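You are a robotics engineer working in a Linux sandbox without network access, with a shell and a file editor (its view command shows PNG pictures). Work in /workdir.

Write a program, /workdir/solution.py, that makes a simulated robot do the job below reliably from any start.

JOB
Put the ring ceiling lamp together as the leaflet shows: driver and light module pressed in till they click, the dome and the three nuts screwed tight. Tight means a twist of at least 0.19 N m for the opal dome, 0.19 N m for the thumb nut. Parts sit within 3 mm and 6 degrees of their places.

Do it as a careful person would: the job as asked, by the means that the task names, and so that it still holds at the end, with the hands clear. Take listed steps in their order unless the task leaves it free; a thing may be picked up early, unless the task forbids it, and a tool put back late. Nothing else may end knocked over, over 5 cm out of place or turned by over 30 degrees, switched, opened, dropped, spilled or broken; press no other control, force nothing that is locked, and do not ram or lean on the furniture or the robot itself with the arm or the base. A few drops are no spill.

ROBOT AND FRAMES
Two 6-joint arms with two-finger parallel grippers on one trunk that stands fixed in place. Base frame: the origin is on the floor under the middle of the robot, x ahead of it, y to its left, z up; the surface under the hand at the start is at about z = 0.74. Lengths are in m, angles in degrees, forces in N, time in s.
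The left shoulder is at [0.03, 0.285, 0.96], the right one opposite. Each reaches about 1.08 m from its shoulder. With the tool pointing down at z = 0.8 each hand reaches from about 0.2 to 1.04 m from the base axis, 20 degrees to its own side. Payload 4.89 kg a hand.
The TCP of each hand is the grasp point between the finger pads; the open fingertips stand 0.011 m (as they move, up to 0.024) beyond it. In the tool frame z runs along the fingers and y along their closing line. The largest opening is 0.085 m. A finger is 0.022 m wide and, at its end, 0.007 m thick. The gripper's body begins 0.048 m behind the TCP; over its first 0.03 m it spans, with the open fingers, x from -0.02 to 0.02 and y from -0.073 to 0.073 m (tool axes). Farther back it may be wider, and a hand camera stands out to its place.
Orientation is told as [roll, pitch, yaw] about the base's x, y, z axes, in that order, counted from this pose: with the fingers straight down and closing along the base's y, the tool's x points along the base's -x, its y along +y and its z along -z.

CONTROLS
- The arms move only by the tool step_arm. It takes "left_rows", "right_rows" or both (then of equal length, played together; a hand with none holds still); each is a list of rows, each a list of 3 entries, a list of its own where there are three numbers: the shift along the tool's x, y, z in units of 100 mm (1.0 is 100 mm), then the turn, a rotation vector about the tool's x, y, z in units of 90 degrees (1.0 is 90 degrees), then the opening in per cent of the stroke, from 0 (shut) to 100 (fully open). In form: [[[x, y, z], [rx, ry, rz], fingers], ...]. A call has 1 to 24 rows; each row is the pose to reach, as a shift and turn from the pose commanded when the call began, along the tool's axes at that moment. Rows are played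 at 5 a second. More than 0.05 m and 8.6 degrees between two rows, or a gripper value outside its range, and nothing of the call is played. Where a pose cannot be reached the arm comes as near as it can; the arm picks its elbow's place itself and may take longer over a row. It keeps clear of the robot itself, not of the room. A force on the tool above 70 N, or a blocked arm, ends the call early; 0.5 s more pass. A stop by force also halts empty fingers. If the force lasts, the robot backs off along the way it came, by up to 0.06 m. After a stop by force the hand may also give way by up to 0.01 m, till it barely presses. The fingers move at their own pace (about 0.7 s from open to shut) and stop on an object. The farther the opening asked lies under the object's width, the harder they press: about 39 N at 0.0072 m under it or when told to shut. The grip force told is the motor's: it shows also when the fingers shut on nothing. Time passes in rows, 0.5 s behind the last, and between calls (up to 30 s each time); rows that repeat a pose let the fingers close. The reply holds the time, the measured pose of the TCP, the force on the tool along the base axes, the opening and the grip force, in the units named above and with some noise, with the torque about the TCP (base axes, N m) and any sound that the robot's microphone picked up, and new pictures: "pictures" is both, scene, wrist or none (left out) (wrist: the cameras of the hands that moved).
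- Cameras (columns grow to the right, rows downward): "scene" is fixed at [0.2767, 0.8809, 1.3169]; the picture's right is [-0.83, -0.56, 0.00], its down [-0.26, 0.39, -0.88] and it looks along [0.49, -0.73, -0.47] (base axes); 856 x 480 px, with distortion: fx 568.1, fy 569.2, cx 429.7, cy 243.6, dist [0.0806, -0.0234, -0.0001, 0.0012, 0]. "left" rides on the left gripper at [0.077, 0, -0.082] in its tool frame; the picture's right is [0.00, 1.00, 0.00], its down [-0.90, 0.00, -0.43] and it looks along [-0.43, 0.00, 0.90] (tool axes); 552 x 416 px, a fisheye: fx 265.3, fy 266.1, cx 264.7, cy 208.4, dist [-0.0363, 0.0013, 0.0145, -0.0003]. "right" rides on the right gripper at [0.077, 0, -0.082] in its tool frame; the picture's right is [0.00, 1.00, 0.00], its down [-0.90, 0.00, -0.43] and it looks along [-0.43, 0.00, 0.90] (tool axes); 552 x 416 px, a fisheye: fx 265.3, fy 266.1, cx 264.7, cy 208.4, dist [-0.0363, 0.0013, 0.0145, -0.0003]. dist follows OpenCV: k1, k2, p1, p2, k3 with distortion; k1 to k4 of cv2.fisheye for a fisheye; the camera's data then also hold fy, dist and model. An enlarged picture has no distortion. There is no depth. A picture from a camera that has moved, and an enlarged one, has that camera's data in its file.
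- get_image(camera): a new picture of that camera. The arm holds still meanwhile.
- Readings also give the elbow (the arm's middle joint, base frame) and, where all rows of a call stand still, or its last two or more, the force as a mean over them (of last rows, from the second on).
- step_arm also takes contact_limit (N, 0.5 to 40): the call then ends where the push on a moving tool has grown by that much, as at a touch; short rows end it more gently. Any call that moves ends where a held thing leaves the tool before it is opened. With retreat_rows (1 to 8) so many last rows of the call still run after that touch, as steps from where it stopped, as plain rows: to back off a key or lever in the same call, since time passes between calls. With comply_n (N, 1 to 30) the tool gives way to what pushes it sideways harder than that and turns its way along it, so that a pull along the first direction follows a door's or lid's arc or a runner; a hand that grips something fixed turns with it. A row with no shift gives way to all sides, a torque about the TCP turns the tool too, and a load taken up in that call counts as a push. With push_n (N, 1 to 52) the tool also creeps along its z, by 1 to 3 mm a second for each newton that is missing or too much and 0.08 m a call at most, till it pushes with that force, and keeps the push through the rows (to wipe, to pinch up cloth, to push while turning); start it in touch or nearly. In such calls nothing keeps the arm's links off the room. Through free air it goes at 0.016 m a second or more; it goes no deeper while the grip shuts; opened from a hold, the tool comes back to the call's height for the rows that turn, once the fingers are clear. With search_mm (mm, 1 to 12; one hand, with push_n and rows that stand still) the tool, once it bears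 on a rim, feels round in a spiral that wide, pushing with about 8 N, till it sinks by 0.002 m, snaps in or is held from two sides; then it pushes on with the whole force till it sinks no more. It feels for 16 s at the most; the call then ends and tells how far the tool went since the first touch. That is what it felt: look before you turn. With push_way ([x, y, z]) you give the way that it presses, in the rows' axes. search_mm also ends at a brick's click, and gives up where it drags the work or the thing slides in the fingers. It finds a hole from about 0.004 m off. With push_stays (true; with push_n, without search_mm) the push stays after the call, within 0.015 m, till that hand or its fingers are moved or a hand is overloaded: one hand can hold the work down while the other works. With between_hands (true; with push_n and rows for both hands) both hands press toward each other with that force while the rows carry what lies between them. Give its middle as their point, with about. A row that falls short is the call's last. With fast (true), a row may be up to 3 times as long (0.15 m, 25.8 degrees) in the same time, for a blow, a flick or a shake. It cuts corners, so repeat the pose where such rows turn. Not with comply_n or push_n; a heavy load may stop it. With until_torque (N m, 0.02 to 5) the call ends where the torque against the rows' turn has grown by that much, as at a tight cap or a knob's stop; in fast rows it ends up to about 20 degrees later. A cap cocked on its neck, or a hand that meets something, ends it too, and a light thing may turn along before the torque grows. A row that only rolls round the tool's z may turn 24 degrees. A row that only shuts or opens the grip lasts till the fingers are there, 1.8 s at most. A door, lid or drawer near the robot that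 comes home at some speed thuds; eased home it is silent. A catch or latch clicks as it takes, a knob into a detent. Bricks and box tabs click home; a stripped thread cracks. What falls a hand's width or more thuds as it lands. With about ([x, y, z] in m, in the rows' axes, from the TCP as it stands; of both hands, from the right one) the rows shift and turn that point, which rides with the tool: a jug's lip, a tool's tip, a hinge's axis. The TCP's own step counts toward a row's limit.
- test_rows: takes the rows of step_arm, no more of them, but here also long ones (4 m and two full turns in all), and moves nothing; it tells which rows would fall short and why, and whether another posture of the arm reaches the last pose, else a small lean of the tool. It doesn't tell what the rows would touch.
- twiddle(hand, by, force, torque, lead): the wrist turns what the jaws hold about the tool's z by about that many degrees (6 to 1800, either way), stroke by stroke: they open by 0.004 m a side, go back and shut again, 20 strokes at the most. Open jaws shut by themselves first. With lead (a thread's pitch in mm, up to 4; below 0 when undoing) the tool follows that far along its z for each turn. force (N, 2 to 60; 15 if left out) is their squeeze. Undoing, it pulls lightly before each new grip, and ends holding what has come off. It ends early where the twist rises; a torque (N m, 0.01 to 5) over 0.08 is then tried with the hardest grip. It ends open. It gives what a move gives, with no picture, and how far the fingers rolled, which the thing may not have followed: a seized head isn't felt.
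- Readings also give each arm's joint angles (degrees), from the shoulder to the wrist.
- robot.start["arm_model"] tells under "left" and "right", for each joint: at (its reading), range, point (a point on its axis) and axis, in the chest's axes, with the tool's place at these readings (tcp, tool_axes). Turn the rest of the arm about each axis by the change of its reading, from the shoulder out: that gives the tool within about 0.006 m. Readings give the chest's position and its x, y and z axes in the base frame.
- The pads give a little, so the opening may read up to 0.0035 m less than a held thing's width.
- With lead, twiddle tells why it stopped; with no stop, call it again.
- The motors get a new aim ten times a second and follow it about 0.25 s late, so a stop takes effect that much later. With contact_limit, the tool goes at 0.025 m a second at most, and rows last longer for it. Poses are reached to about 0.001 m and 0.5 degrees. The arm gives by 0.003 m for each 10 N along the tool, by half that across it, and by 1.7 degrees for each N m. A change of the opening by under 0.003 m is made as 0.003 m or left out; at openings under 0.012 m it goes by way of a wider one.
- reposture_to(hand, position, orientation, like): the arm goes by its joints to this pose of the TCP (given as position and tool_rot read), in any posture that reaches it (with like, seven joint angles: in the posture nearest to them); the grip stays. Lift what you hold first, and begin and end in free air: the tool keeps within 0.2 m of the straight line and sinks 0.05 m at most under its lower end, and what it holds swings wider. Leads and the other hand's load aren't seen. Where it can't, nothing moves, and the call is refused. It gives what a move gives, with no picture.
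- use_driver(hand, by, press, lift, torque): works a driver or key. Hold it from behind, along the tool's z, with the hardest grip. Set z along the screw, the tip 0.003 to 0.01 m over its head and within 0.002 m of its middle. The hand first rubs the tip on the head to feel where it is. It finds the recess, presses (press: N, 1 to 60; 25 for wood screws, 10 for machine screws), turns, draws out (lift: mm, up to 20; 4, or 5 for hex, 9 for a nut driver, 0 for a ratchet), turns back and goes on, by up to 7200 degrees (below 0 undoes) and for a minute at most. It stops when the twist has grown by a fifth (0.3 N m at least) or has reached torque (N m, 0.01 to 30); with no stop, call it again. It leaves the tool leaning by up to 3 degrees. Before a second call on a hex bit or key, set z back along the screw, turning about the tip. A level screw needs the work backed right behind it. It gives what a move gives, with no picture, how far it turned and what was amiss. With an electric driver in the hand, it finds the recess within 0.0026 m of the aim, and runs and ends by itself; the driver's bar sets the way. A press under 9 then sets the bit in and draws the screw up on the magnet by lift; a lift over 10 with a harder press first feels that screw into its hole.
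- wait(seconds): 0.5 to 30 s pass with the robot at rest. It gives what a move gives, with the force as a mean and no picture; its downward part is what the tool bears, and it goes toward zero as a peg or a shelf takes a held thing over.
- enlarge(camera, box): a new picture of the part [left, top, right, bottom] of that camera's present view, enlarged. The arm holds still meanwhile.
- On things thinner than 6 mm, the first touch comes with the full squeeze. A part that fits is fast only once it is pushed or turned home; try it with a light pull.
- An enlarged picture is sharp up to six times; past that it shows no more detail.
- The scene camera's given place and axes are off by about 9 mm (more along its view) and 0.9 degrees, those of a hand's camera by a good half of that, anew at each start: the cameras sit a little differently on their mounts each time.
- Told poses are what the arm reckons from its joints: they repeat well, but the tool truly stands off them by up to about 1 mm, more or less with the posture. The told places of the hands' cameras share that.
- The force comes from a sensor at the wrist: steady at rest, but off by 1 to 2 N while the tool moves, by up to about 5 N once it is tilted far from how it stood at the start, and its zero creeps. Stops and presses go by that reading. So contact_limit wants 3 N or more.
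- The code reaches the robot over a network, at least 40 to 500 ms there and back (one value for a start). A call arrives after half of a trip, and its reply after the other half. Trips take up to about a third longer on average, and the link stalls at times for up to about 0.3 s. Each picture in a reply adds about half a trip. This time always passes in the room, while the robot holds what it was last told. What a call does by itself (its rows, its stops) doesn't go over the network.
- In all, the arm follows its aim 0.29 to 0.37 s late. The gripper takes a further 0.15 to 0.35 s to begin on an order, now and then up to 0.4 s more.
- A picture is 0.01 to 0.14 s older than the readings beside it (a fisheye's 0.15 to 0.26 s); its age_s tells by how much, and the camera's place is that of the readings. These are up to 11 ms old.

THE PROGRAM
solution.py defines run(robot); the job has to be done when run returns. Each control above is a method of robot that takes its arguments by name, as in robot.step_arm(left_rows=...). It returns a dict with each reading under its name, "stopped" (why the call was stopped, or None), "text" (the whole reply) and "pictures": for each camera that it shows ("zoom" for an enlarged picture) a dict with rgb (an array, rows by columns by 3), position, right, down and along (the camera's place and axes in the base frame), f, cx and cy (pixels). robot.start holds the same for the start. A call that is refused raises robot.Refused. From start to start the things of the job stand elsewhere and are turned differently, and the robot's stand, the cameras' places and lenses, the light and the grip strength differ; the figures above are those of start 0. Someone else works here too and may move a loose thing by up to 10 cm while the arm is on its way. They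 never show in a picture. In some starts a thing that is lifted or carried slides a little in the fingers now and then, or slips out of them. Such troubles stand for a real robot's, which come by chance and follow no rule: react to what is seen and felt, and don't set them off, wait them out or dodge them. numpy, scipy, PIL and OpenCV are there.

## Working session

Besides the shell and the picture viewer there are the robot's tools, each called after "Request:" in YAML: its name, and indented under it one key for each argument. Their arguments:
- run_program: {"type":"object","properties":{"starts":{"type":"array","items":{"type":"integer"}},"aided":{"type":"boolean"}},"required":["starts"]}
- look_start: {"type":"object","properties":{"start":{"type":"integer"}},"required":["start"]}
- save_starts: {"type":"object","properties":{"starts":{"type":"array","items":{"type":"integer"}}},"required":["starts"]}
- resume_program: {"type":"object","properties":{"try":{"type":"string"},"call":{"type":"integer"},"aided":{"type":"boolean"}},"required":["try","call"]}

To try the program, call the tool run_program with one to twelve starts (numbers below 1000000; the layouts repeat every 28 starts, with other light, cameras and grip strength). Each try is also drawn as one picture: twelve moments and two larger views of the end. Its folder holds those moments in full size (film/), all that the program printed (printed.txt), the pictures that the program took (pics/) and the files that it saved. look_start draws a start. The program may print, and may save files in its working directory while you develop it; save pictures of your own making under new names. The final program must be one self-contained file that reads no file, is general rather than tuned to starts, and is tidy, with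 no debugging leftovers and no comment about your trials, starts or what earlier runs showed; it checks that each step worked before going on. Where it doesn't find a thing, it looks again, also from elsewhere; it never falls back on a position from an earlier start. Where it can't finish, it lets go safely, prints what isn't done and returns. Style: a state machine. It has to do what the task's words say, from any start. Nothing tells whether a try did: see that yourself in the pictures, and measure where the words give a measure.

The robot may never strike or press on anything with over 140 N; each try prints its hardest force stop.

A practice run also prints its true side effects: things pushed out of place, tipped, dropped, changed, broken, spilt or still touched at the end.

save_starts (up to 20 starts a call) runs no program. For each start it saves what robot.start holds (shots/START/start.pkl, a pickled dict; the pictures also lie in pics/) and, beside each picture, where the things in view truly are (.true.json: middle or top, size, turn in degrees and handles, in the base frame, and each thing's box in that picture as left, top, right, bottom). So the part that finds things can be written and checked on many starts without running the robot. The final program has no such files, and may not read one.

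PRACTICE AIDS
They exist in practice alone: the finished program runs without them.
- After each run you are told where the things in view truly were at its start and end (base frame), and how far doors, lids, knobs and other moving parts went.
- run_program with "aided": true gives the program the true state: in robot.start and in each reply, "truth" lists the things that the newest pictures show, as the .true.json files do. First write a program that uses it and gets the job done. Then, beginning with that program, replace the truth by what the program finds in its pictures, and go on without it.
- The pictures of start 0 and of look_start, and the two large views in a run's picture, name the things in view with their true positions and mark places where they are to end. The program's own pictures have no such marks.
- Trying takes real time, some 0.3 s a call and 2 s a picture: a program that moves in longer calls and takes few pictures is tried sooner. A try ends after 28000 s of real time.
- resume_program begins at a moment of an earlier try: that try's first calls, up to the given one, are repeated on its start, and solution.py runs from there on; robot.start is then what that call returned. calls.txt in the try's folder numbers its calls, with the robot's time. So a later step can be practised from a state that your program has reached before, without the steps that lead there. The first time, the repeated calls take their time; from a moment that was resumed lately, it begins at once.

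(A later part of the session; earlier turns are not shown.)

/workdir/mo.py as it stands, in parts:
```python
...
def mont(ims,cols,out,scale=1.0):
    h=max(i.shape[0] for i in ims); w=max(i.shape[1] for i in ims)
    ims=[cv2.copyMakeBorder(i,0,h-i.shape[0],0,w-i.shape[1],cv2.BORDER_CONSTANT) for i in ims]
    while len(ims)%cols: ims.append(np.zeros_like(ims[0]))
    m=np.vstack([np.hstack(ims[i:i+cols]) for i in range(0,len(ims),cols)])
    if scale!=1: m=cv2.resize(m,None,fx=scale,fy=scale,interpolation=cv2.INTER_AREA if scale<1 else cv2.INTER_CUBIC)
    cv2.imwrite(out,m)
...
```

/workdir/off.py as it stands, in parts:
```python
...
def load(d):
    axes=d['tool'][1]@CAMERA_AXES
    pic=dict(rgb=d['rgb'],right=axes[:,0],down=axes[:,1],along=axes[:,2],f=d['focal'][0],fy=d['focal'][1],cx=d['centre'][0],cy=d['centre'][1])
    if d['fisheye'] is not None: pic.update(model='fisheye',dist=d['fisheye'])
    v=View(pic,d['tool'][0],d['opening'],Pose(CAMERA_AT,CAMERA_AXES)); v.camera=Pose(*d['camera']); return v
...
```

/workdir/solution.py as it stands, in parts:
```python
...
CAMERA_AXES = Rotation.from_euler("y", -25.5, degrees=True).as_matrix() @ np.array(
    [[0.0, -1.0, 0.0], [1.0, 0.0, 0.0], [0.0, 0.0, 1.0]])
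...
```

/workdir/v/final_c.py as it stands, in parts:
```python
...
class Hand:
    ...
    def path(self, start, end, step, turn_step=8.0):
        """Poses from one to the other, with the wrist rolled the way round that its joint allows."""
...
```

```bash
cd /workdir; ls runs/047_start26 runs/047_start26/film; for d in runs/047_*; do echo "$d: $(cat $d/printed.txt | head -5)"; done; sed -n 300,312p runs/047_start26/calls.txt | cut -c1-400; cat tt.py
```

```text
runs/047_start26:
calls.txt
film
film.png
pics
printed.txt
solution.py

runs/047_start26/film:
00_0s.png
01_45s.png
02_96s.png
03_142s.png
04_223s.png
05_312s.png
06_493s.png
07_679s.png
08_838s.png
09_981s.png
10_1210s.png
11_1376s.png
runs/047_start1008: 
runs/047_start1009: 
runs/047_start1010: 
runs/047_start1011: 
runs/047_start1012: 
runs/047_start1013: 
runs/047_start1014: 
runs/047_start1015: 
runs/047_start1016: 
runs/047_start1017: 
runs/047_start26: 
runs/047_start27: 
300 562.4 s get_image
301 567.6 s step_arm
302 568.8 s wait
303 569.0 s get_image
304 570.2 s get_image
305 571.6 s step_arm
306 573.2 s step_arm
307 574.5 s wait
308 574.7 s get_image
309 576.7 s step_arm
310 580.1 s step_arm
311 581.4 s wait
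312 581.6 s get_image
from off import *
import re
for run in sorted(sum((glob.glob('runs/%s_*'%a) for a in sys.argv[1:]),[])):
    vs=pickle.load(open(run+'/views.pkl','rb')); L=open(run+'/log.txt').read().split('\n'); out=[]; g=0
    for i,l in enumerate(L):
        m=re.match(r'c(\d+) .* TURN (nut|dome) w',l)
        if m: c0=int(m.group(1)); kind=m.group(2); p=[float(x) for x in re.search(r'p\[(.*?)\]',L[i+1]).group(1).split(',')]
        if ' pus5 p' in l:
            g=re.search(r' g(\d+)',l).group(1); c1=int(l.split()[0][1:])
            a=[v for v in vs if v['call']<=c0][-1]; b=[v for v in vs if v['call']>c1][0]
            def get(v,name,near=None):
                ts=[t for t in v['truth'] if t['name']==name]
                return min(ts,key=lambda t:apart(t['centre'],np.array(p)/1000))['yaw'] if ts else np.nan
            name=NAMES[kind]; a2=[v for v in vs if v['call']<=c0 and any(t['name']=='lamp canopy' for t in v['truth'])][-1]
            d=(get(a,name)-get(a2,'lamp canopy'))-(get(b,name)-get(b,'lamp canopy'))
            out.append('%s%+.0f'%(kind[0],wrap(d-(540 if kind=='dome' else 0))))
    print(run[5:],'grip',g,*out)
```

View /workdir/runs/047_start27/film.png

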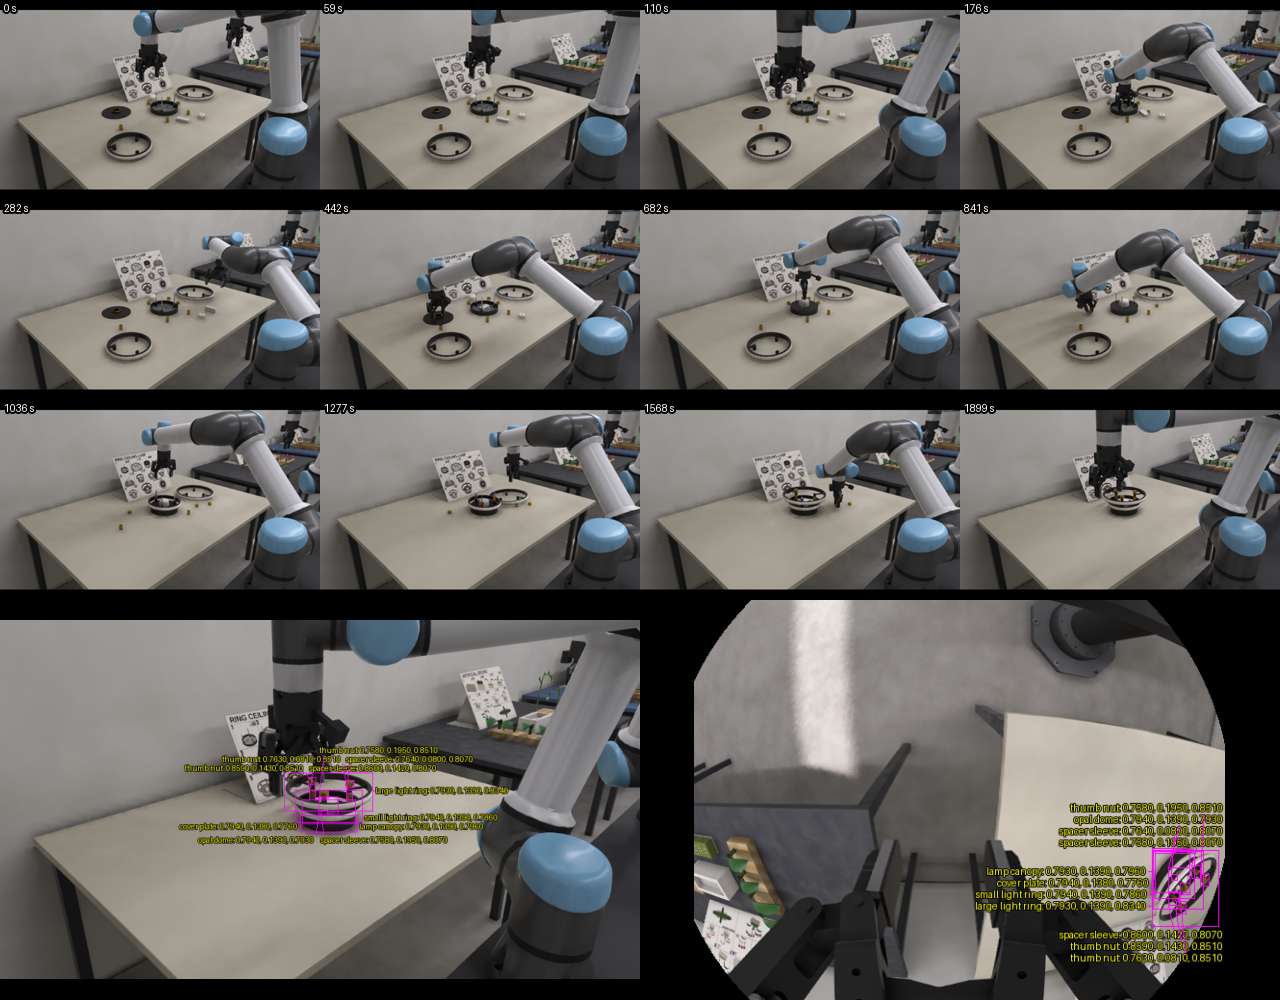

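```bash
cd /workdir; ls runs/047_start27/pics | head -8; ls runs/047_start27/pics | wc -l; f=$(ls runs/047_start27/pics/*.json | sed -n 30p); cat $f; echo; cat mo.py; awk '{print $4}' runs/047_start27/calls.txt | sort | uniq -c; awk 'NF>4' runs/047_start27/calls.txt | head
```

```text
000_left.json
000_left.png
000_right.json
000_right.png
000_scene.json
000_scene.png
005_left.json
005_left.png
386
{"position": [0.7349, 0.1604, 0.9973], "right": [0.3542, 0.9352, -0.0018], "down": [0.845, -0.3192, 0.4292], "along": [0.4008, -0.1536, -0.9032], "f": 992.5, "cx": 276.8, "cy": 492.9, "age_s": 0.161}
import cv2,numpy as np,sys,glob
def mont(ims,cols,out,scale=1.0):
    h=max(i.shape[0] for i in ims); w=max(i.shape[1] for i in ims)
    ims=[cv2.copyMakeBorder(i,0,h-i.shape[0],0,w-i.shape[1],cv2.BORDER_CONSTANT) for i in ims]
    while len(ims)%cols: ims.append(np.zeros_like(ims[0]))
    m=np.vstack([np.hstack(ims[i:i+cols]) for i in range(0,len(ims),cols)])
    if scale!=1: m=cv2.resize(m,None,fx=scale,fy=scale,interpolation=cv2.INTER_AREA if scale<1 else cv2.INTER_CUBIC)
    cv2.imwrite(out,m)
if __name__=='__main__':
    run=glob.glob('runs/%03d_*'%int(sys.argv[1]))[0]; cols=int(sys.argv[2]); scale=float(sys.argv[3])
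    fs=[f for a in sys.argv[4:] for f in sorted(glob.glob(run+'/pics/%03d_*.png'%int(a)) if a.isdigit() else glob.glob(run+'/'+a))]
    ims=[]
    for f in fs:
        im=cv2.imread(f); cv2.putText(im,f.split('/')[-1][:-4],(5,15),0,0.5,(0,0,255),1); ims.append(im)
    mont(ims,cols,'v/m.png',scale)
    101 enlarge
     89 get_image
    679 step_arm
    188 wait
```

```bash
cd /workdir; cat > slips.py <<'EOF'
"""Lists, from a clean run's pictures, the looks that follow the loss of a held part (TCP 0.24 m over the table)."""
import json,glob,sys,re,numpy as np
import solution as S
for run in sorted(sum((glob.glob('runs/%s_*'%a) for a in sys.argv[1:]),[])):
    T={int(l.split()[0]):float(l.split()[1]) for l in open(run+'/calls.txt') if l[0].isdigit()}
    out=[]
    for f in sorted(glob.glob(run+'/pics/*.json'),key=lambda f:int(f.split('/')[-1].split('_')[0])):
        d=json.load(open(f)); n=int(f.split('/')[-1].split('_')[0])
        if n==0 or d.get('model')!='fisheye': continue
        R=np.c_[d['right'],d['down'],d['along']]@S.CAMERA_AXES.T; p=np.array(d['position'])-R@S.CAMERA_AT
        if abs(p[2]-.98)<.004:
            q=p+R@[.015,0,.24/-R[2,2]]; out.append('%d(%.0fs %.2f,%.2f)'%(n,T.get(n,0),q[0],q[1]))
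    print(run[5:],*out)
EOF
python3 slips.py 047
```

```text
047_start1008
047_start1009 89(171s 0.59,0.09) 403(674s 0.91,0.24)
047_start1010 468(787s 0.68,0.25)
047_start1011
047_start1012
047_start1013
047_start1014
047_start1015
047_start1016 126(220s 0.88,0.36)
047_start1017
047_start26
047_start27 92(184s 0.64,0.17) 258(489s 0.90,0.40) 649(1167s 0.65,0.08) 751(1347s 0.82,-0.05) 760(1361s 0.79,-0.10) 763(1368s 0.79,-0.12) 767(1374s 0.81,-0.09)
```

```bash
cd /workdir; cat > v/mm.py <<'EOF'
import sys,glob,cv2
sys.path.insert(0,'.')
from mo import mont
ims=[]
for a in sys.argv[3:]:
    r,n=a.split(':'); f=glob.glob('runs/%s/pics/%03d_*.png'%(r,int(n)))[0]; im=cv2.imread(f); cv2.putText(im,a,(5,25),0,0.8,(0,0,255),2); ims.append(im)
mont(ims,int(sys.argv[1]),'v/m.png',float(sys.argv[2]))
EOF
python3 v/mm.py 4 0.7 047_start1009:89 047_start1009:403 047_start1010:468 047_start1016:126 047_start27:92 047_start27:258 047_start27:649 047_start27:751 047_start27:760 047_start27:763 047_start27:767
```

```text
(no output)
```

View /workdir/v/m.png

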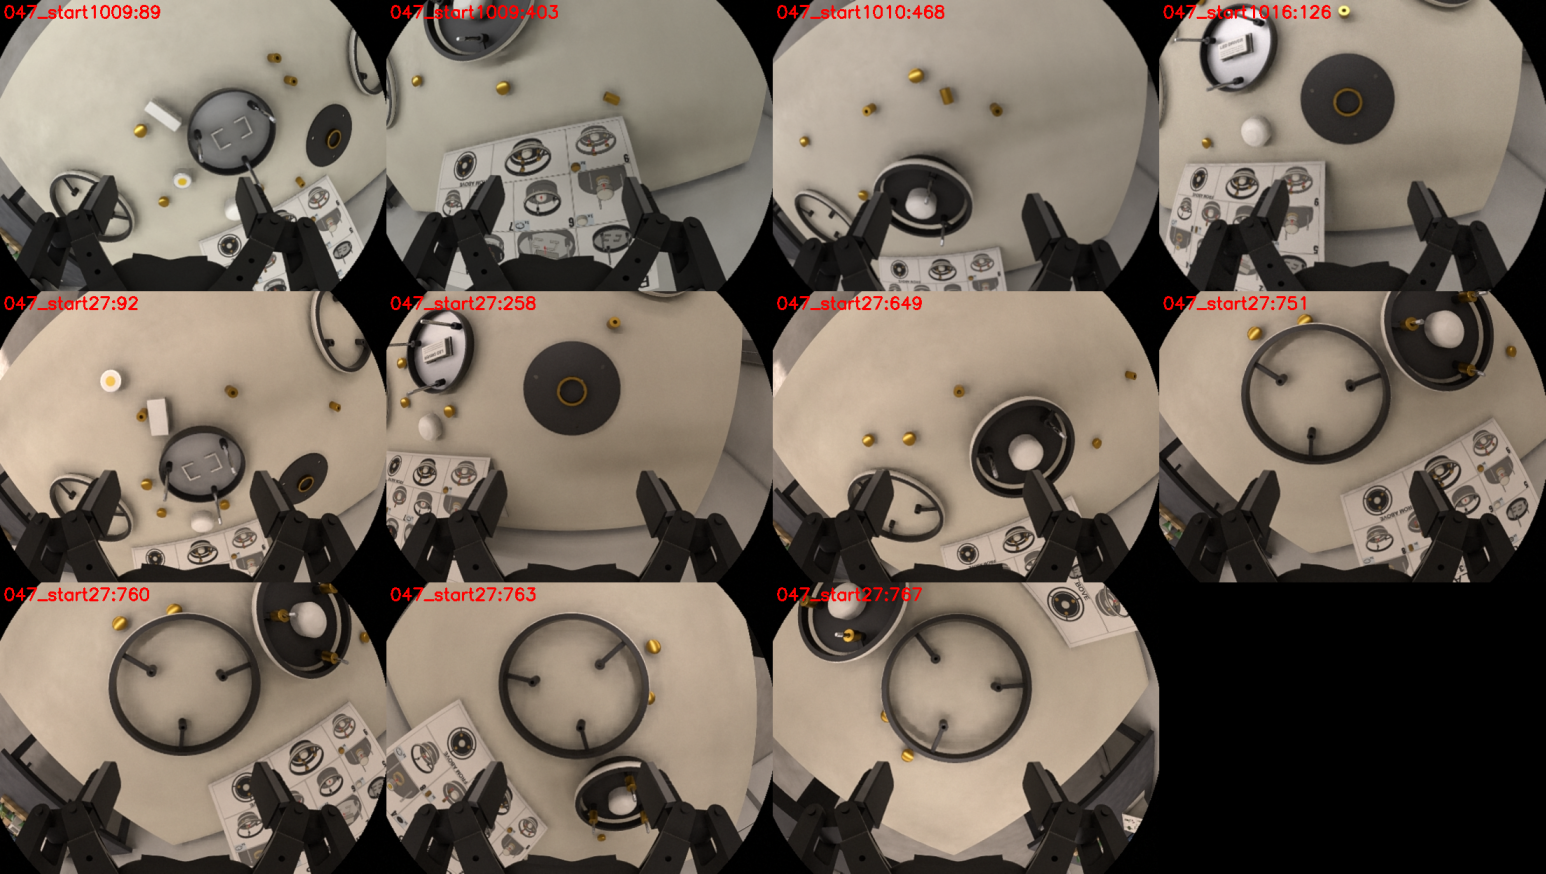

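Request:
run_program:
  starts: [1018,1019,1020,1021,1022,1023,1024,1025,1026,1027,1028,1029]
  aided: false

```text
start 1018: the program ran to its end; ended at 1653 s after 918 calls; force stops 0; side effects: none; picture: runs/048_start1018/film.png
truly, at the start (base frame, m): lamp canopy middle [0.701, 0.173, 0.796], turned 95.0 degrees; cover plate middle [0.953, 0.319, 0.748], turned -99.0 degrees; small light ring middle [0.739, 0.446, 0.754], turned -90.0 degrees; large light ring middle [0.654, -0.264, 0.754], turned -69.0 degrees; spacer sleeve middle [0.659, 0.038, 0.753], turned -171.0 degrees; spacer sleeve middle [0.902, 0.156, 0.753], turned 151.0 degrees; spacer sleeve middle [0.582, 0.268, 0.753], turned -94.0 degrees; lamp driver middle [0.581, 0.357, 0.75], turned 89.0 degrees; light module middle [0.54, 0.144, 0.752], turned 77.0 degrees; opal dome middle [0.894, -0.065, 0.76], turned 78.0 degrees; thumb nut middle [0.757, -0.018, 0.749], turned -118.0 degrees; thumb nut middle [0.487, 0.074, 0.749], turned 82.0 degrees; thumb nut middle [0.917, 0.109, 0.749], turned 78.0 degrees
truly, at the end (base frame, m): lamp canopy middle [0.701, 0.173, 0.796], turned 95.0 degrees; cover plate middle [0.7, 0.173, 0.776], turned -146.0 degrees; small light ring middle [0.701, 0.173, 0.786], turned -145.0 degrees; large light ring middle [0.701, 0.174, 0.834], turned -25.0 degrees; spacer sleeve middle [0.738, 0.119, 0.807], turned -122.0 degrees; spacer sleeve middle [0.635, 0.167, 0.807], turned 161.0 degrees; spacer sleeve middle [0.729, 0.233, 0.807], turned -48.0 degrees; opal dome middle [0.701, 0.173, 0.793], turned 52.0 degrees; thumb nut middle [0.739, 0.119, 0.851], turned 14.0 degrees; thumb nut middle [0.729, 0.233, 0.851], turned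 -171.0 degrees; thumb nut middle [0.635, 0.168, 0.851], turned -163.0 degrees

start 1019: the program ran to its end; ended at 1573 s after 835 calls; force stops 0; side effects: none; picture: runs/048_start1019/film.png
truly, at the start (base frame, m): lamp canopy middle [0.729, 0.057, 0.796], turned -95.0 degrees; cover plate middle [0.9, 0.249, 0.748], turned -90.0 degrees; small light ring middle [0.712, 0.516, 0.754], turned 117.0 degrees; large light ring middle [0.656, -0.335, 0.754], turned -158.0 degrees; spacer sleeve middle [0.579, 0.322, 0.753], turned -176.0 degrees; spacer sleeve middle [0.837, -0.061, 0.753], turned 110.0 degrees; spacer sleeve middle [0.611, 0.17, 0.753], turned 172.0 degrees; lamp driver middle [0.928, 0.053, 0.75], turned -100.0 degrees; light module middle [0.552, -0.025, 0.752], turned 81.0 degrees; opal dome middle [0.922, -0.063, 0.76], turned 86.0 degrees; thumb nut middle [0.946, -0.152, 0.749], turned -161.0 degrees; thumb nut middle [0.862, 0.084, 0.749], turned -55.0 degrees; thumb nut middle [0.533, -0.086, 0.749], turned 131.0 degrees
truly, at the end (base frame, m): lamp canopy middle [0.73, 0.057, 0.796], turned -96.0 degrees; cover plate middle [0.73, 0.056, 0.776], turned -96.0 degrees; small light ring middle [0.731, 0.057, 0.786], turned 144.0 degrees; large light ring middle [0.731, 0.057, 0.834], turned -96.0 degrees; spacer sleeve middle [0.692, 0.004, 0.807], turned -115.0 degrees; spacer sleeve middle [0.796, 0.05, 0.807], turned 135.0 degrees; spacer sleeve middle [0.704, 0.118, 0.807], turned 121.0 degrees; opal dome middle [0.73, 0.057, 0.793], turned 42.0 degrees; thumb nut middle [0.703, 0.118, 0.851], turned -21.0 degrees; thumb nut middle [0.796, 0.05, 0.851], turned 49.0 degrees; thumb nut middle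 [0.691, 0.004, 0.851], turned -106.0 degrees

start 1020: the program ran to its end; ended at 1530 s after 780 calls; force stops 0; side effects: none; picture: runs/048_start1020/film.png
truly, at the start (base frame, m): lamp canopy middle [0.688, 0.152, 0.796], turned -90.0 degrees; cover plate middle [0.887, 0.373, 0.748], turned -91.0 degrees; small light ring middle [0.588, 0.542, 0.754], turned -163.0 degrees; large light ring middle [0.699, -0.232, 0.754], turned -35.0 degrees; spacer sleeve middle [0.495, 0.319, 0.753], turned 72.0 degrees; spacer sleeve middle [0.74, 0.319, 0.753], turned 118.0 degrees; spacer sleeve middle [0.571, 0.085, 0.753], turned 130.0 degrees; lamp driver middle [0.634, 0.313, 0.75], turned 63.0 degrees; light module middle [0.554, 0.239, 0.752], turned -33.0 degrees; opal dome middle [0.853, 0.054, 0.76], turned -5.0 degrees; thumb nut middle [0.543, 0.011, 0.749], turned -113.0 degrees; thumb nut middle [0.823, 0.237, 0.749], turned 35.0 degrees; thumb nut middle [0.74, 0.024, 0.749], turned 110.0 degrees
truly, at the end (base frame, m): lamp canopy middle [0.688, 0.152, 0.796], turned -90.0 degrees; cover plate middle [0.689, 0.151, 0.776], turned -90.0 degrees; small light ring middle [0.688, 0.153, 0.786], turned 151.0 degrees; large light ring middle [0.689, 0.152, 0.834], turned 31.0 degrees; spacer sleeve middle [0.657, 0.095, 0.807], turned 128.0 degrees; spacer sleeve middle [0.654, 0.209, 0.807], turned 24.0 degrees; spacer sleeve middle [0.755, 0.153, 0.807], turned 102.0 degrees; opal dome middle [0.689, 0.152, 0.793], turned -51.0 degrees; thumb nut middle [0.754, 0.153, 0.851], turned -60.0 degrees; thumb nut middle [0.655, 0.209, 0.851], turned -72.0 degrees; thumb nut middle [0.656, 0.095, 0.851], turned 121.0 degrees

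start 1021: the program ran to its end; ended at 1484 s after 856 calls; force stops 0; side effects: none; picture: runs/048_start1021/film.png
truly, at the start (base frame, m): lamp canopy middle [0.76, 0.046, 0.796], turned 78.0 degrees; cover plate middle [0.85, 0.249, 0.748], turned -90.0 degrees; small light ring middle [0.689, 0.481, 0.754], turned 72.0 degrees; large light ring middle [0.616, -0.292, 0.754], turned 169.0 degrees; spacer sleeve middle [0.631, 0.026, 0.753], turned 161.0 degrees; spacer sleeve middle [0.594, -0.005, 0.753], turned 10.0 degrees; spacer sleeve middle [0.516, 0.067, 0.753], turned -132.0 degrees; lamp driver middle [0.6, 0.157, 0.75], turned 62.0 degrees; light module middle [0.477, 0.15, 0.752], turned 143.0 degrees; opal dome middle [0.845, -0.12, 0.76], turned -96.0 degrees; thumb nut middle [0.837, -0.194, 0.749], turned 109.0 degrees; thumb nut middle [0.571, -0.061, 0.749], turned -171.0 degrees; thumb nut middle [0.485, -0.051, 0.749], turned -139.0 degrees
truly, at the end (base frame, m): lamp canopy middle [0.76, 0.046, 0.796], turned 77.0 degrees; cover plate middle [0.759, 0.045, 0.776], turned -163.0 degrees; small light ring middle [0.759, 0.046, 0.786], turned 77.0 degrees; large light ring middle [0.759, 0.046, 0.834], turned -163.0 degrees; spacer sleeve middle [0.779, -0.018, 0.807], turned 84.0 degrees; spacer sleeve middle [0.805, 0.093, 0.807], turned 26.0 degrees; spacer sleeve middle [0.696, 0.06, 0.807], turned -116.0 degrees; opal dome middle [0.76, 0.046, 0.793], turned -124.0 degrees; thumb nut middle [0.695, 0.06, 0.851], turned -111.0 degrees; thumb nut middle [0.805, 0.094, 0.851], turned -47.0 degrees; thumb nut middle [0.779, -0.018, 0.851], turned -21.0 degrees

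start 1022: the program ran to its end; ended at 1335 s after 765 calls; force stops 0; side effects: none; picture: runs/048_start1022/film.png
truly, at the start (base frame, m): lamp canopy middle [0.712, 0.127, 0.796], turned -3.0 degrees; cover plate middle [0.848, 0.348, 0.748], turned -91.0 degrees; small light ring middle [0.542, 0.439, 0.754], turned -23.0 degrees; large light ring middle [0.758, -0.207, 0.754], turned 180.0 degrees; spacer sleeve middle [0.507, 0.075, 0.753], turned -147.0 degrees; spacer sleeve middle [0.526, 0.126, 0.753], turned 133.0 degrees; spacer sleeve middle [0.909, 0.132, 0.753], turned 95.0 degrees; lamp driver middle [0.496, 0.191, 0.75], turned 8.0 degrees; light module middle [0.562, 0.058, 0.752], turned 152.0 degrees; opal dome middle [0.886, -0.019, 0.76], turned 150.0 degrees; thumb nut middle [0.845, 0.127, 0.749], turned 146.0 degrees; thumb nut middle [0.573, 0.237, 0.749], turned 108.0 degrees; thumb nut middle [0.487, -0.04, 0.749], turned -145.0 degrees
truly, at the end (base frame, m): lamp canopy middle [0.712, 0.127, 0.796], turned -3.0 degrees; cover plate middle [0.711, 0.127, 0.776], turned -124.0 degrees; small light ring middle [0.712, 0.127, 0.786], turned -124.0 degrees; large light ring middle [0.712, 0.127, 0.834], turned -123.0 degrees; spacer sleeve middle [0.653, 0.097, 0.807], turned -31.0 degrees; spacer sleeve middle [0.767, 0.091, 0.807], turned 115.0 degrees; spacer sleeve middle [0.715, 0.193, 0.807], turned 6.0 degrees; opal dome middle [0.712, 0.127, 0.793], turned 146.0 degrees; thumb nut middle [0.653, 0.097, 0.851], turned -92.0 degrees; thumb nut middle [0.715, 0.193, 0.851], turned -152.0 degrees; thumb nut middle [0.767, 0.091, 0.851], turned -3.0 degrees

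start 1023: the program ran to its end; ended at 1480 s after 885 calls; force stops 0; side effects: none; picture: runs/048_start1023/film.png
truly, at the start (base frame, m): lamp canopy middle [0.852, 0.029, 0.796], turned -96.0 degrees; cover plate middle [0.932, 0.252, 0.748], turned -100.0 degrees; small light ring middle [0.636, 0.335, 0.754], turned -175.0 degrees; large light ring middle [0.851, -0.375, 0.754], turned -50.0 degrees; spacer sleeve middle [0.717, 0.008, 0.753], turned -93.0 degrees; spacer sleeve middle [0.713, -0.037, 0.753], turned -95.0 degrees; spacer sleeve middle [0.626, 0.062, 0.753], turned -4.0 degrees; lamp driver middle [0.918, 0.41, 0.75], turned 167.0 degrees; light module middle [0.561, 0.086, 0.752], turned 113.0 degrees; opal dome middle [0.685, -0.121, 0.76], turned -45.0 degrees; thumb nut middle [0.579, -0.025, 0.749], turned -109.0 degrees; thumb nut middle [1.002, 0.022, 0.749], turned 43.0 degrees; thumb nut middle [0.783, -0.123, 0.749], turned 135.0 degrees
truly, at the end (base frame, m): lamp canopy middle [0.816, 0.077, 0.796], turned -68.0 degrees; cover plate middle [0.817, 0.076, 0.776], turned -69.0 degrees; small light ring middle [0.816, 0.077, 0.786], turned 172.0 degrees; large light ring middle [0.817, 0.077, 0.834], turned 51.0 degrees; spacer sleeve middle [0.877, 0.101, 0.807], turned -76.0 degrees; spacer sleeve middle [0.765, 0.117, 0.807], turned -106.0 degrees; spacer sleeve middle [0.806, 0.012, 0.807], turned -75.0 degrees; opal dome middle [0.816, 0.077, 0.793], turned -55.0 degrees; thumb nut middle [0.765, 0.118, 0.851], turned 32.0 degrees; thumb nut middle [0.878, 0.101, 0.851], turned 137.0 degrees; thumb nut middle [0.807, 0.012, 0.851], turned 47.0 degrees

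start 1024: the program ran to its end; ended at 1301 s after 779 calls; force stops 0; side effects: none; picture: runs/048_start1024/film.png
truly, at the start (base frame, m): lamp canopy middle [0.739, 0.181, 0.796], turned -89.0 degrees; cover plate middle [0.955, 0.55, 0.748], turned 118.0 degrees; small light ring middle [0.639, 0.551, 0.754], turned -115.0 degrees; large light ring middle [0.703, -0.212, 0.754], turned 176.0 degrees; spacer sleeve middle [0.505, 0.191, 0.753], turned 14.0 degrees; spacer sleeve middle [0.842, 0.353, 0.753], turned 73.0 degrees; spacer sleeve middle [0.944, 0.224, 0.753], turned 115.0 degrees; lamp driver middle [0.65, 0.325, 0.75], turned 157.0 degrees; light module middle [0.577, -0.013, 0.752], turned -43.0 degrees; opal dome middle [0.93, 0.345, 0.76], turned 154.0 degrees; thumb nut middle [0.599, 0.123, 0.749], turned 97.0 degrees; thumb nut middle [0.891, 0.133, 0.749], turned 8.0 degrees; thumb nut middle [0.666, 0.008, 0.749], turned 149.0 degrees
truly, at the end (base frame, m): lamp canopy middle [0.74, 0.181, 0.796], turned -89.0 degrees; cover plate middle [0.741, 0.181, 0.776], turned 30.0 degrees; small light ring middle [0.74, 0.181, 0.786], turned -89.0 degrees; large light ring middle [0.74, 0.181, 0.834], turned -89.0 degrees; spacer sleeve middle [0.707, 0.123, 0.807], turned 82.0 degrees; spacer sleeve middle [0.706, 0.237, 0.807], turned 9.0 degrees; spacer sleeve middle [0.806, 0.182, 0.807], turned 114.0 degrees; opal dome middle [0.74, 0.181, 0.793], turned 95.0 degrees; thumb nut middle [0.706, 0.238, 0.851], turned -103.0 degrees; thumb nut middle [0.806, 0.182, 0.851], turned 123.0 degrees; thumb nut middle [0.707, 0.123, 0.851], turned -40.0 degrees

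start 1025: the program ran to its end; ended at 1416 s after 808 calls; force stops 0; side effects: none; picture: runs/048_start1025/film.png
truly, at the start (base frame, m): lamp canopy middle [0.802, 0.155, 0.796], turned -87.0 degrees; cover plate middle [0.908, 0.391, 0.748], turned -80.0 degrees; small light ring middle [0.716, 0.499, 0.754], turned -118.0 degrees; large light ring middle [0.862, -0.255, 0.754], turned -118.0 degrees; spacer sleeve middle [0.654, 0.316, 0.753], turned 37.0 degrees; spacer sleeve middle [0.628, 0.042, 0.753], turned -13.0 degrees; spacer sleeve middle [0.664, 0.274, 0.753], turned -177.0 degrees; lamp driver middle [0.598, -0.034, 0.75], turned -174.0 degrees; light module middle [0.697, -0.01, 0.752], turned -142.0 degrees; opal dome middle [0.965, 0.048, 0.76], turned -84.0 degrees; thumb nut middle [0.996, 0.136, 0.749], turned -24.0 degrees; thumb nut middle [0.765, 0.008, 0.749], turned -161.0 degrees; thumb nut middle [0.631, 0.16, 0.749], turned 21.0 degrees
truly, at the end (base frame, m): lamp canopy middle [0.802, 0.154, 0.796], turned -87.0 degrees; cover plate middle [0.802, 0.153, 0.776], turned -88.0 degrees; small light ring middle [0.802, 0.154, 0.786], turned -87.0 degrees; large light ring middle [0.802, 0.154, 0.834], turned -87.0 degrees; spacer sleeve middle [0.771, 0.096, 0.807], turned 99.0 degrees; spacer sleeve middle [0.868, 0.157, 0.807], turned 24.0 degrees; spacer sleeve middle [0.766, 0.209, 0.807], turned -171.0 degrees; opal dome middle [0.802, 0.154, 0.793], turned -139.0 degrees; thumb nut middle [0.868, 0.157, 0.851], turned -121.0 degrees; thumb nut middle [0.766, 0.21, 0.851], turned 5.0 degrees; thumb nut middle [0.772, 0.095, 0.851], turned 143.0 degrees

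start 1026: the program ran to its end; ended at 1474 s after 845 calls; force stops 0; side effects: none; picture: runs/048_start1026/film.png
truly, at the start (base frame, m): lamp canopy middle [0.661, -0.007, 0.796], turned -87.0 degrees; cover plate middle [0.835, 0.192, 0.748], turned -90.0 degrees; small light ring middle [0.609, 0.445, 0.754], turned -111.0 degrees; large light ring middle [0.725, -0.328, 0.754], turned 174.0 degrees; spacer sleeve middle [0.699, 0.245, 0.753], turned 54.0 degrees; spacer sleeve middle [0.634, 0.135, 0.753], turned 101.0 degrees; spacer sleeve middle [0.932, 0.32, 0.753], turned 170.0 degrees; lamp driver middle [0.573, 0.263, 0.75], turned 30.0 degrees; light module middle [0.494, -0.045, 0.752], turned 109.0 degrees; opal dome middle [0.843, -0.016, 0.76], turned 157.0 degrees; thumb nut middle [0.538, 0.165, 0.749], turned -180.0 degrees; thumb nut middle [0.688, -0.126, 0.749], turned -3.0 degrees; thumb nut middle [0.868, -0.091, 0.749], turned 145.0 degrees
truly, at the end (base frame, m): lamp canopy middle [0.661, -0.006, 0.796], turned -88.0 degrees; cover plate middle [0.661, -0.007, 0.776], turned -88.0 degrees; small light ring middle [0.661, -0.006, 0.786], turned -88.0 degrees; large light ring middle [0.661, -0.006, 0.834], turned 152.0 degrees; spacer sleeve middle [0.727, -0.003, 0.807], turned 56.0 degrees; spacer sleeve middle [0.63, -0.064, 0.807], turned 74.0 degrees; spacer sleeve middle [0.626, 0.05, 0.807], turned 111.0 degrees; opal dome middle [0.661, -0.006, 0.793], turned 128.0 degrees; thumb nut middle [0.631, -0.065, 0.851], turned -44.0 degrees; thumb nut middle [0.727, -0.004, 0.851], turned 21.0 degrees; thumb nut middle [0.626, 0.05, 0.851], turned -1.0 degrees

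start 1027: the program ran to its end; ended at 1348 s after 783 calls; force stops 0; side effects: none; picture: runs/048_start1027/film.png
truly, at the start (base frame, m): lamp canopy middle [0.75, 0.1, 0.796], turned -90.0 degrees; cover plate middle [0.887, 0.295, 0.748], turned -97.0 degrees; small light ring middle [0.604, 0.461, 0.754], turned 15.0 degrees; large light ring middle [0.698, -0.33, 0.754], turned 120.0 degrees; spacer sleeve middle [0.966, 0.055, 0.753], turned 30.0 degrees; spacer sleeve middle [0.597, 0.055, 0.753], turned -8.0 degrees; spacer sleeve middle [0.876, 0.48, 0.753], turned 8.0 degrees; lamp driver middle [0.734, 0.244, 0.75], turned -154.0 degrees; light module middle [0.603, 0.147, 0.752], turned -118.0 degrees; opal dome middle [0.585, -0.082, 0.76], turned 75.0 degrees; thumb nut middle [0.912, 0.108, 0.749], turned 71.0 degrees; thumb nut middle [0.53, 0.091, 0.749], turned 2.0 degrees; thumb nut middle [0.771, -0.075, 0.749], turned 124.0 degrees
truly, at the end (base frame, m): lamp canopy middle [0.75, 0.1, 0.796], turned -90.0 degrees; cover plate middle [0.75, 0.099, 0.776], turned -91.0 degrees; small light ring middle [0.749, 0.1, 0.786], turned 30.0 degrees; large light ring middle [0.75, 0.099, 0.834], turned 150.0 degrees; spacer sleeve middle [0.816, 0.099, 0.807], turned 22.0 degrees; spacer sleeve middle [0.717, 0.043, 0.807], turned 67.0 degrees; spacer sleeve middle [0.717, 0.157, 0.807], turned -68.0 degrees; opal dome middle [0.75, 0.1, 0.793], turned 44.0 degrees; thumb nut middle [0.816, 0.1, 0.851], turned 171.0 degrees; thumb nut middle [0.716, 0.043, 0.851], turned 115.0 degrees; thumb nut middle [0.717, 0.157, 0.851], turned -107.0 degrees

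start 1028: the program ran to its end; ended at 1511 s after 746 calls; force stops 0; side effects: none; picture: runs/048_start1028/film.png
truly, at the start (base frame, m): lamp canopy middle [0.729, 0.157, 0.796], turned -89.0 degrees; cover plate middle [0.89, 0.372, 0.748], turned -84.0 degrees; small light ring middle [0.587, 0.488, 0.754], turned 36.0 degrees; large light ring middle [0.752, -0.208, 0.754], turned -169.0 degrees; spacer sleeve middle [0.695, 0.281, 0.753], turned -9.0 degrees; spacer sleeve middle [0.847, 0.115, 0.753], turned 7.0 degrees; spacer sleeve middle [0.571, 0.298, 0.753], turned 166.0 degrees; lamp driver middle [0.893, 0.164, 0.75], turned 170.0 degrees; light module middle [0.52, 0.168, 0.752], turned -78.0 degrees; opal dome middle [0.841, 0.003, 0.76], turned 33.0 degrees; thumb nut middle [0.536, 0.226, 0.749], turned -138.0 degrees; thumb nut middle [0.453, 0.149, 0.749], turned 44.0 degrees; thumb nut middle [0.739, 0.031, 0.749], turned 59.0 degrees
truly, at the end (base frame, m): lamp canopy middle [0.729, 0.157, 0.796], turned -89.0 degrees; cover plate middle [0.729, 0.156, 0.776], turned -90.0 degrees; small light ring middle [0.728, 0.157, 0.786], turned 31.0 degrees; large light ring middle [0.728, 0.157, 0.834], turned -89.0 degrees; spacer sleeve middle [0.695, 0.214, 0.807], turned -82.0 degrees; spacer sleeve middle [0.795, 0.158, 0.807], turned -8.0 degrees; spacer sleeve middle [0.696, 0.1, 0.807], turned -135.0 degrees; opal dome middle [0.729, 0.157, 0.793], turned -12.0 degrees; thumb nut middle [0.695, 0.214, 0.851], turned -20.0 degrees; thumb nut middle [0.697, 0.099, 0.851], turned 156.0 degrees; thumb nut middle [0.795, 0.158, 0.851], turned 103.0 degrees

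start 1029: the program ran to its end; ended at 1453 s after 725 calls; force stops 0; side effects: none; picture: runs/048_start1029/film.png
truly, at the start (base frame, m): lamp canopy middle [0.736, 0.131, 0.796], turned -93.0 degrees; cover plate middle [0.924, 0.453, 0.748], turned -126.0 degrees; small light ring middle [0.579, 0.434, 0.754], turned 63.0 degrees; large light ring middle [0.774, -0.192, 0.754], turned 92.0 degrees; spacer sleeve middle [0.573, 0.011, 0.753], turned -71.0 degrees; spacer sleeve middle [0.596, 0.232, 0.753], turned 149.0 degrees; spacer sleeve middle [0.859, 0.049, 0.753], turned -67.0 degrees; lamp driver middle [0.576, 0.127, 0.75], turned 72.0 degrees; light module middle [0.828, -0.01, 0.752], turned -69.0 degrees; opal dome middle [0.889, 0.196, 0.76], turned -160.0 degrees; thumb nut middle [0.794, 0.297, 0.749], turned 165.0 degrees; thumb nut middle [0.942, 0.292, 0.749], turned -9.0 degrees; thumb nut middle [0.959, 0.139, 0.749], turned -121.0 degrees
truly, at the end (base frame, m): lamp canopy middle [0.736, 0.131, 0.796], turned -93.0 degrees; cover plate middle [0.736, 0.131, 0.776], turned 146.0 degrees; small light ring middle [0.736, 0.132, 0.786], turned 27.0 degrees; large light ring middle [0.736, 0.131, 0.834], turned 147.0 degrees; spacer sleeve middle [0.701, 0.076, 0.807], turned 17.0 degrees; spacer sleeve middle [0.707, 0.19, 0.807], turned 95.0 degrees; spacer sleeve middle [0.802, 0.126, 0.807], turned -71.0 degrees; opal dome middle [0.736, 0.131, 0.793], turned 139.0 degrees; thumb nut middle [0.707, 0.19, 0.851], turned -86.0 degrees; thumb nut middle [0.7, 0.076, 0.851], turned 99.0 degrees; thumb nut middle [0.802, 0.127, 0.851], turned -10.0 degrees
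```

```bash
cd /workdir; cat runs/048_*/printed.txt | head; python3 slips.py 048; cmp solution.py v/final_c.py && echo same
```

```text
048_start1018 432(788s 0.63,0.23)
048_start1019
048_start1020 420(812s 0.74,0.02)
048_start1021 110(216s 0.54,0.23) 134(256s 0.55,0.23)
048_start1022
048_start1023 365(640s 0.70,-0.12)
048_start1024
048_start1025
048_start1026 197(360s 0.92,0.17) 202(368s 0.93,-0.14)
048_start1027
048_start1028
048_start1029 463(910s 0.77,-0.19)
same
```

View /workdir/runs/048_start1023/film.png

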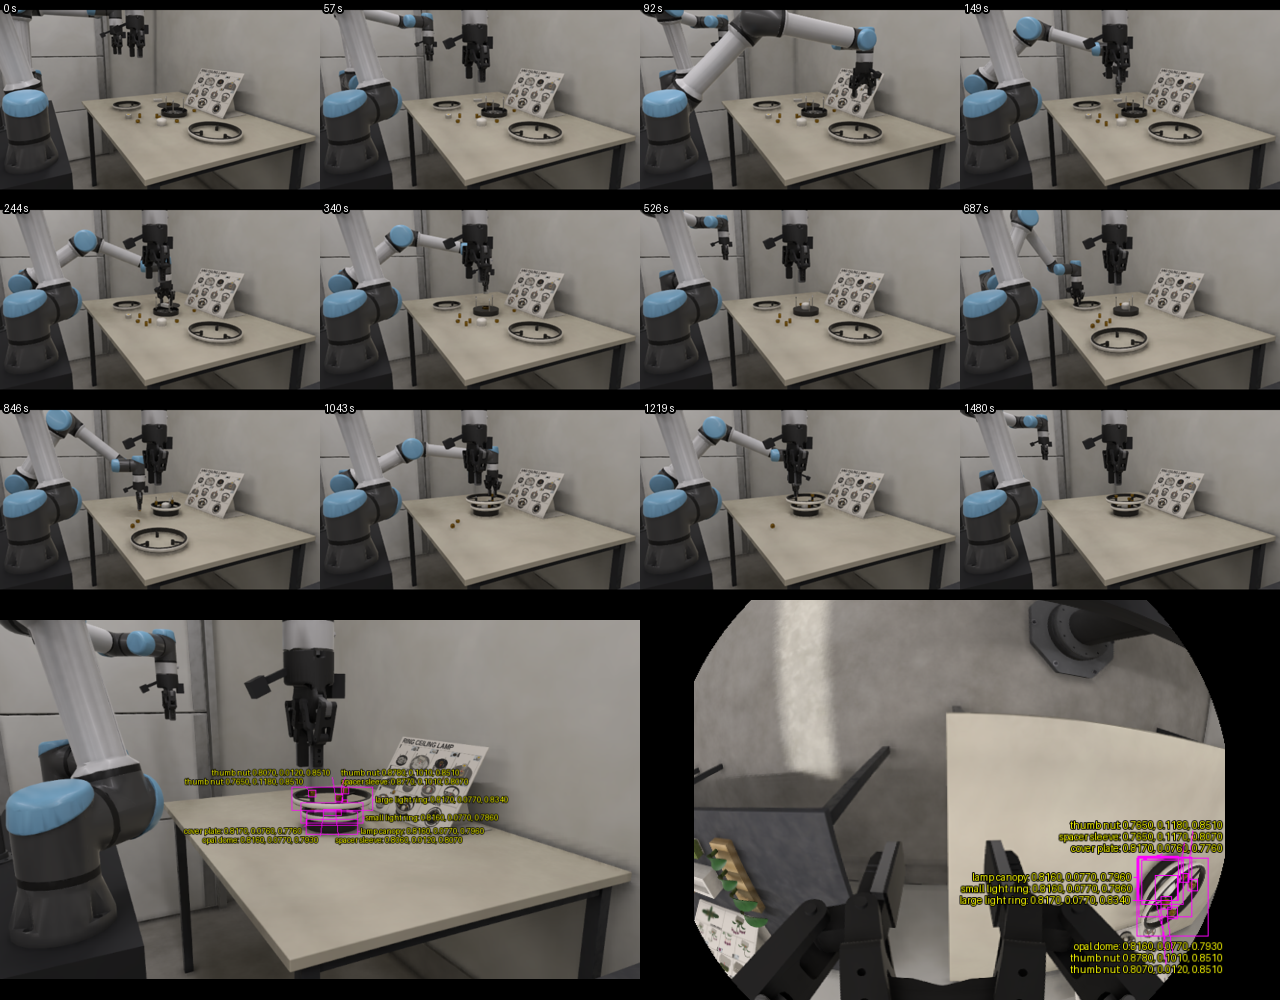

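```bash
cd /workdir; python3 v/mm.py 4 0.7 048_start1018:432 048_start1020:420 048_start1021:110 048_start1021:134 048_start1023:365 048_start1026:197 048_start1026:202 048_start1029:463
```

```text
(no output)
```

View /workdir/v/m.png

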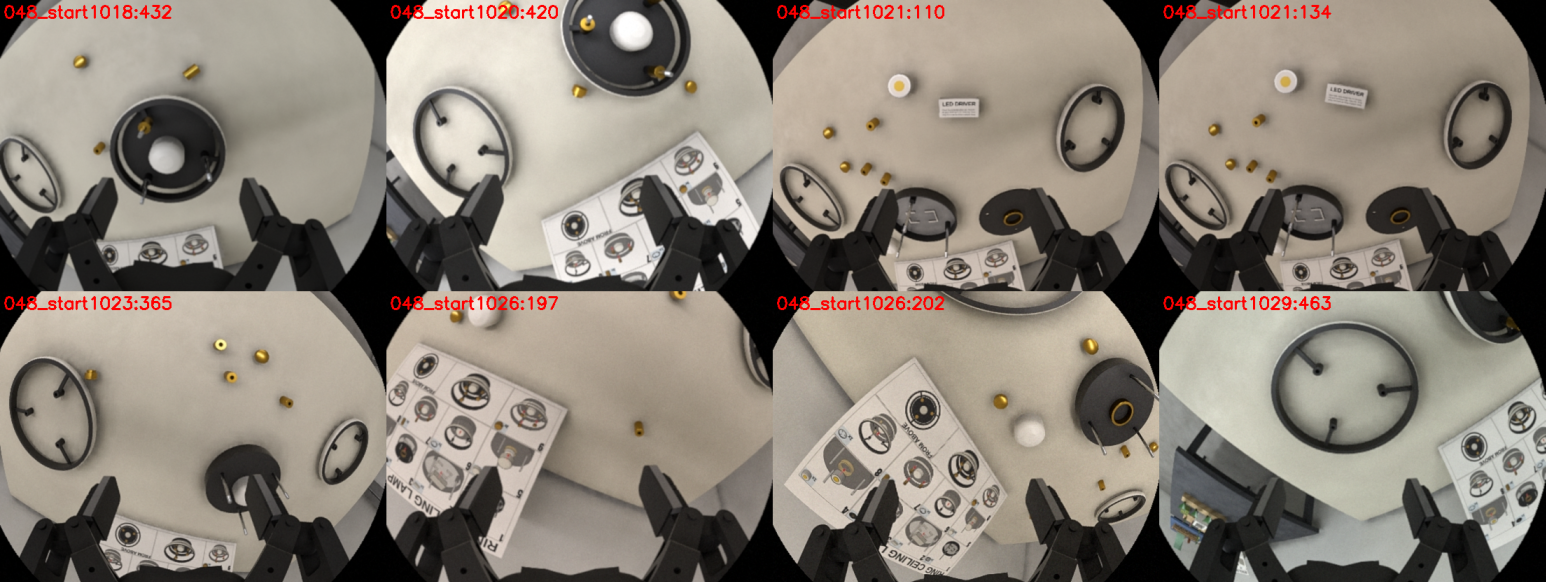

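```bash
cd /workdir; ls runs/048_start1026/pics | grep png | awk -F_ '$1>=150 && $1<=232' | tr '\n' ' '; python3 v/mm.py 6 0.47 $(ls runs/048_start1026/pics | grep png | awk -F_ '$1>=155 && $1<=232 {printf "048_start1026:%d ",$1}')
```

```text
150_left.png 153_left.png 156_left.png 160_left.png 163_left.png 164_zoom.png 167_left.png 168_zoom.png 172_left.png 173_zoom.png 177_left.png 180_left.png 183_left.png 187_left.png 190_left.png 193_left.png 197_left.png 202_right.png 206_right.png 211_left.png 212_zoom.png 216_zoom.png 225_zoom.png 229_zoom.png 230_left.png 
```

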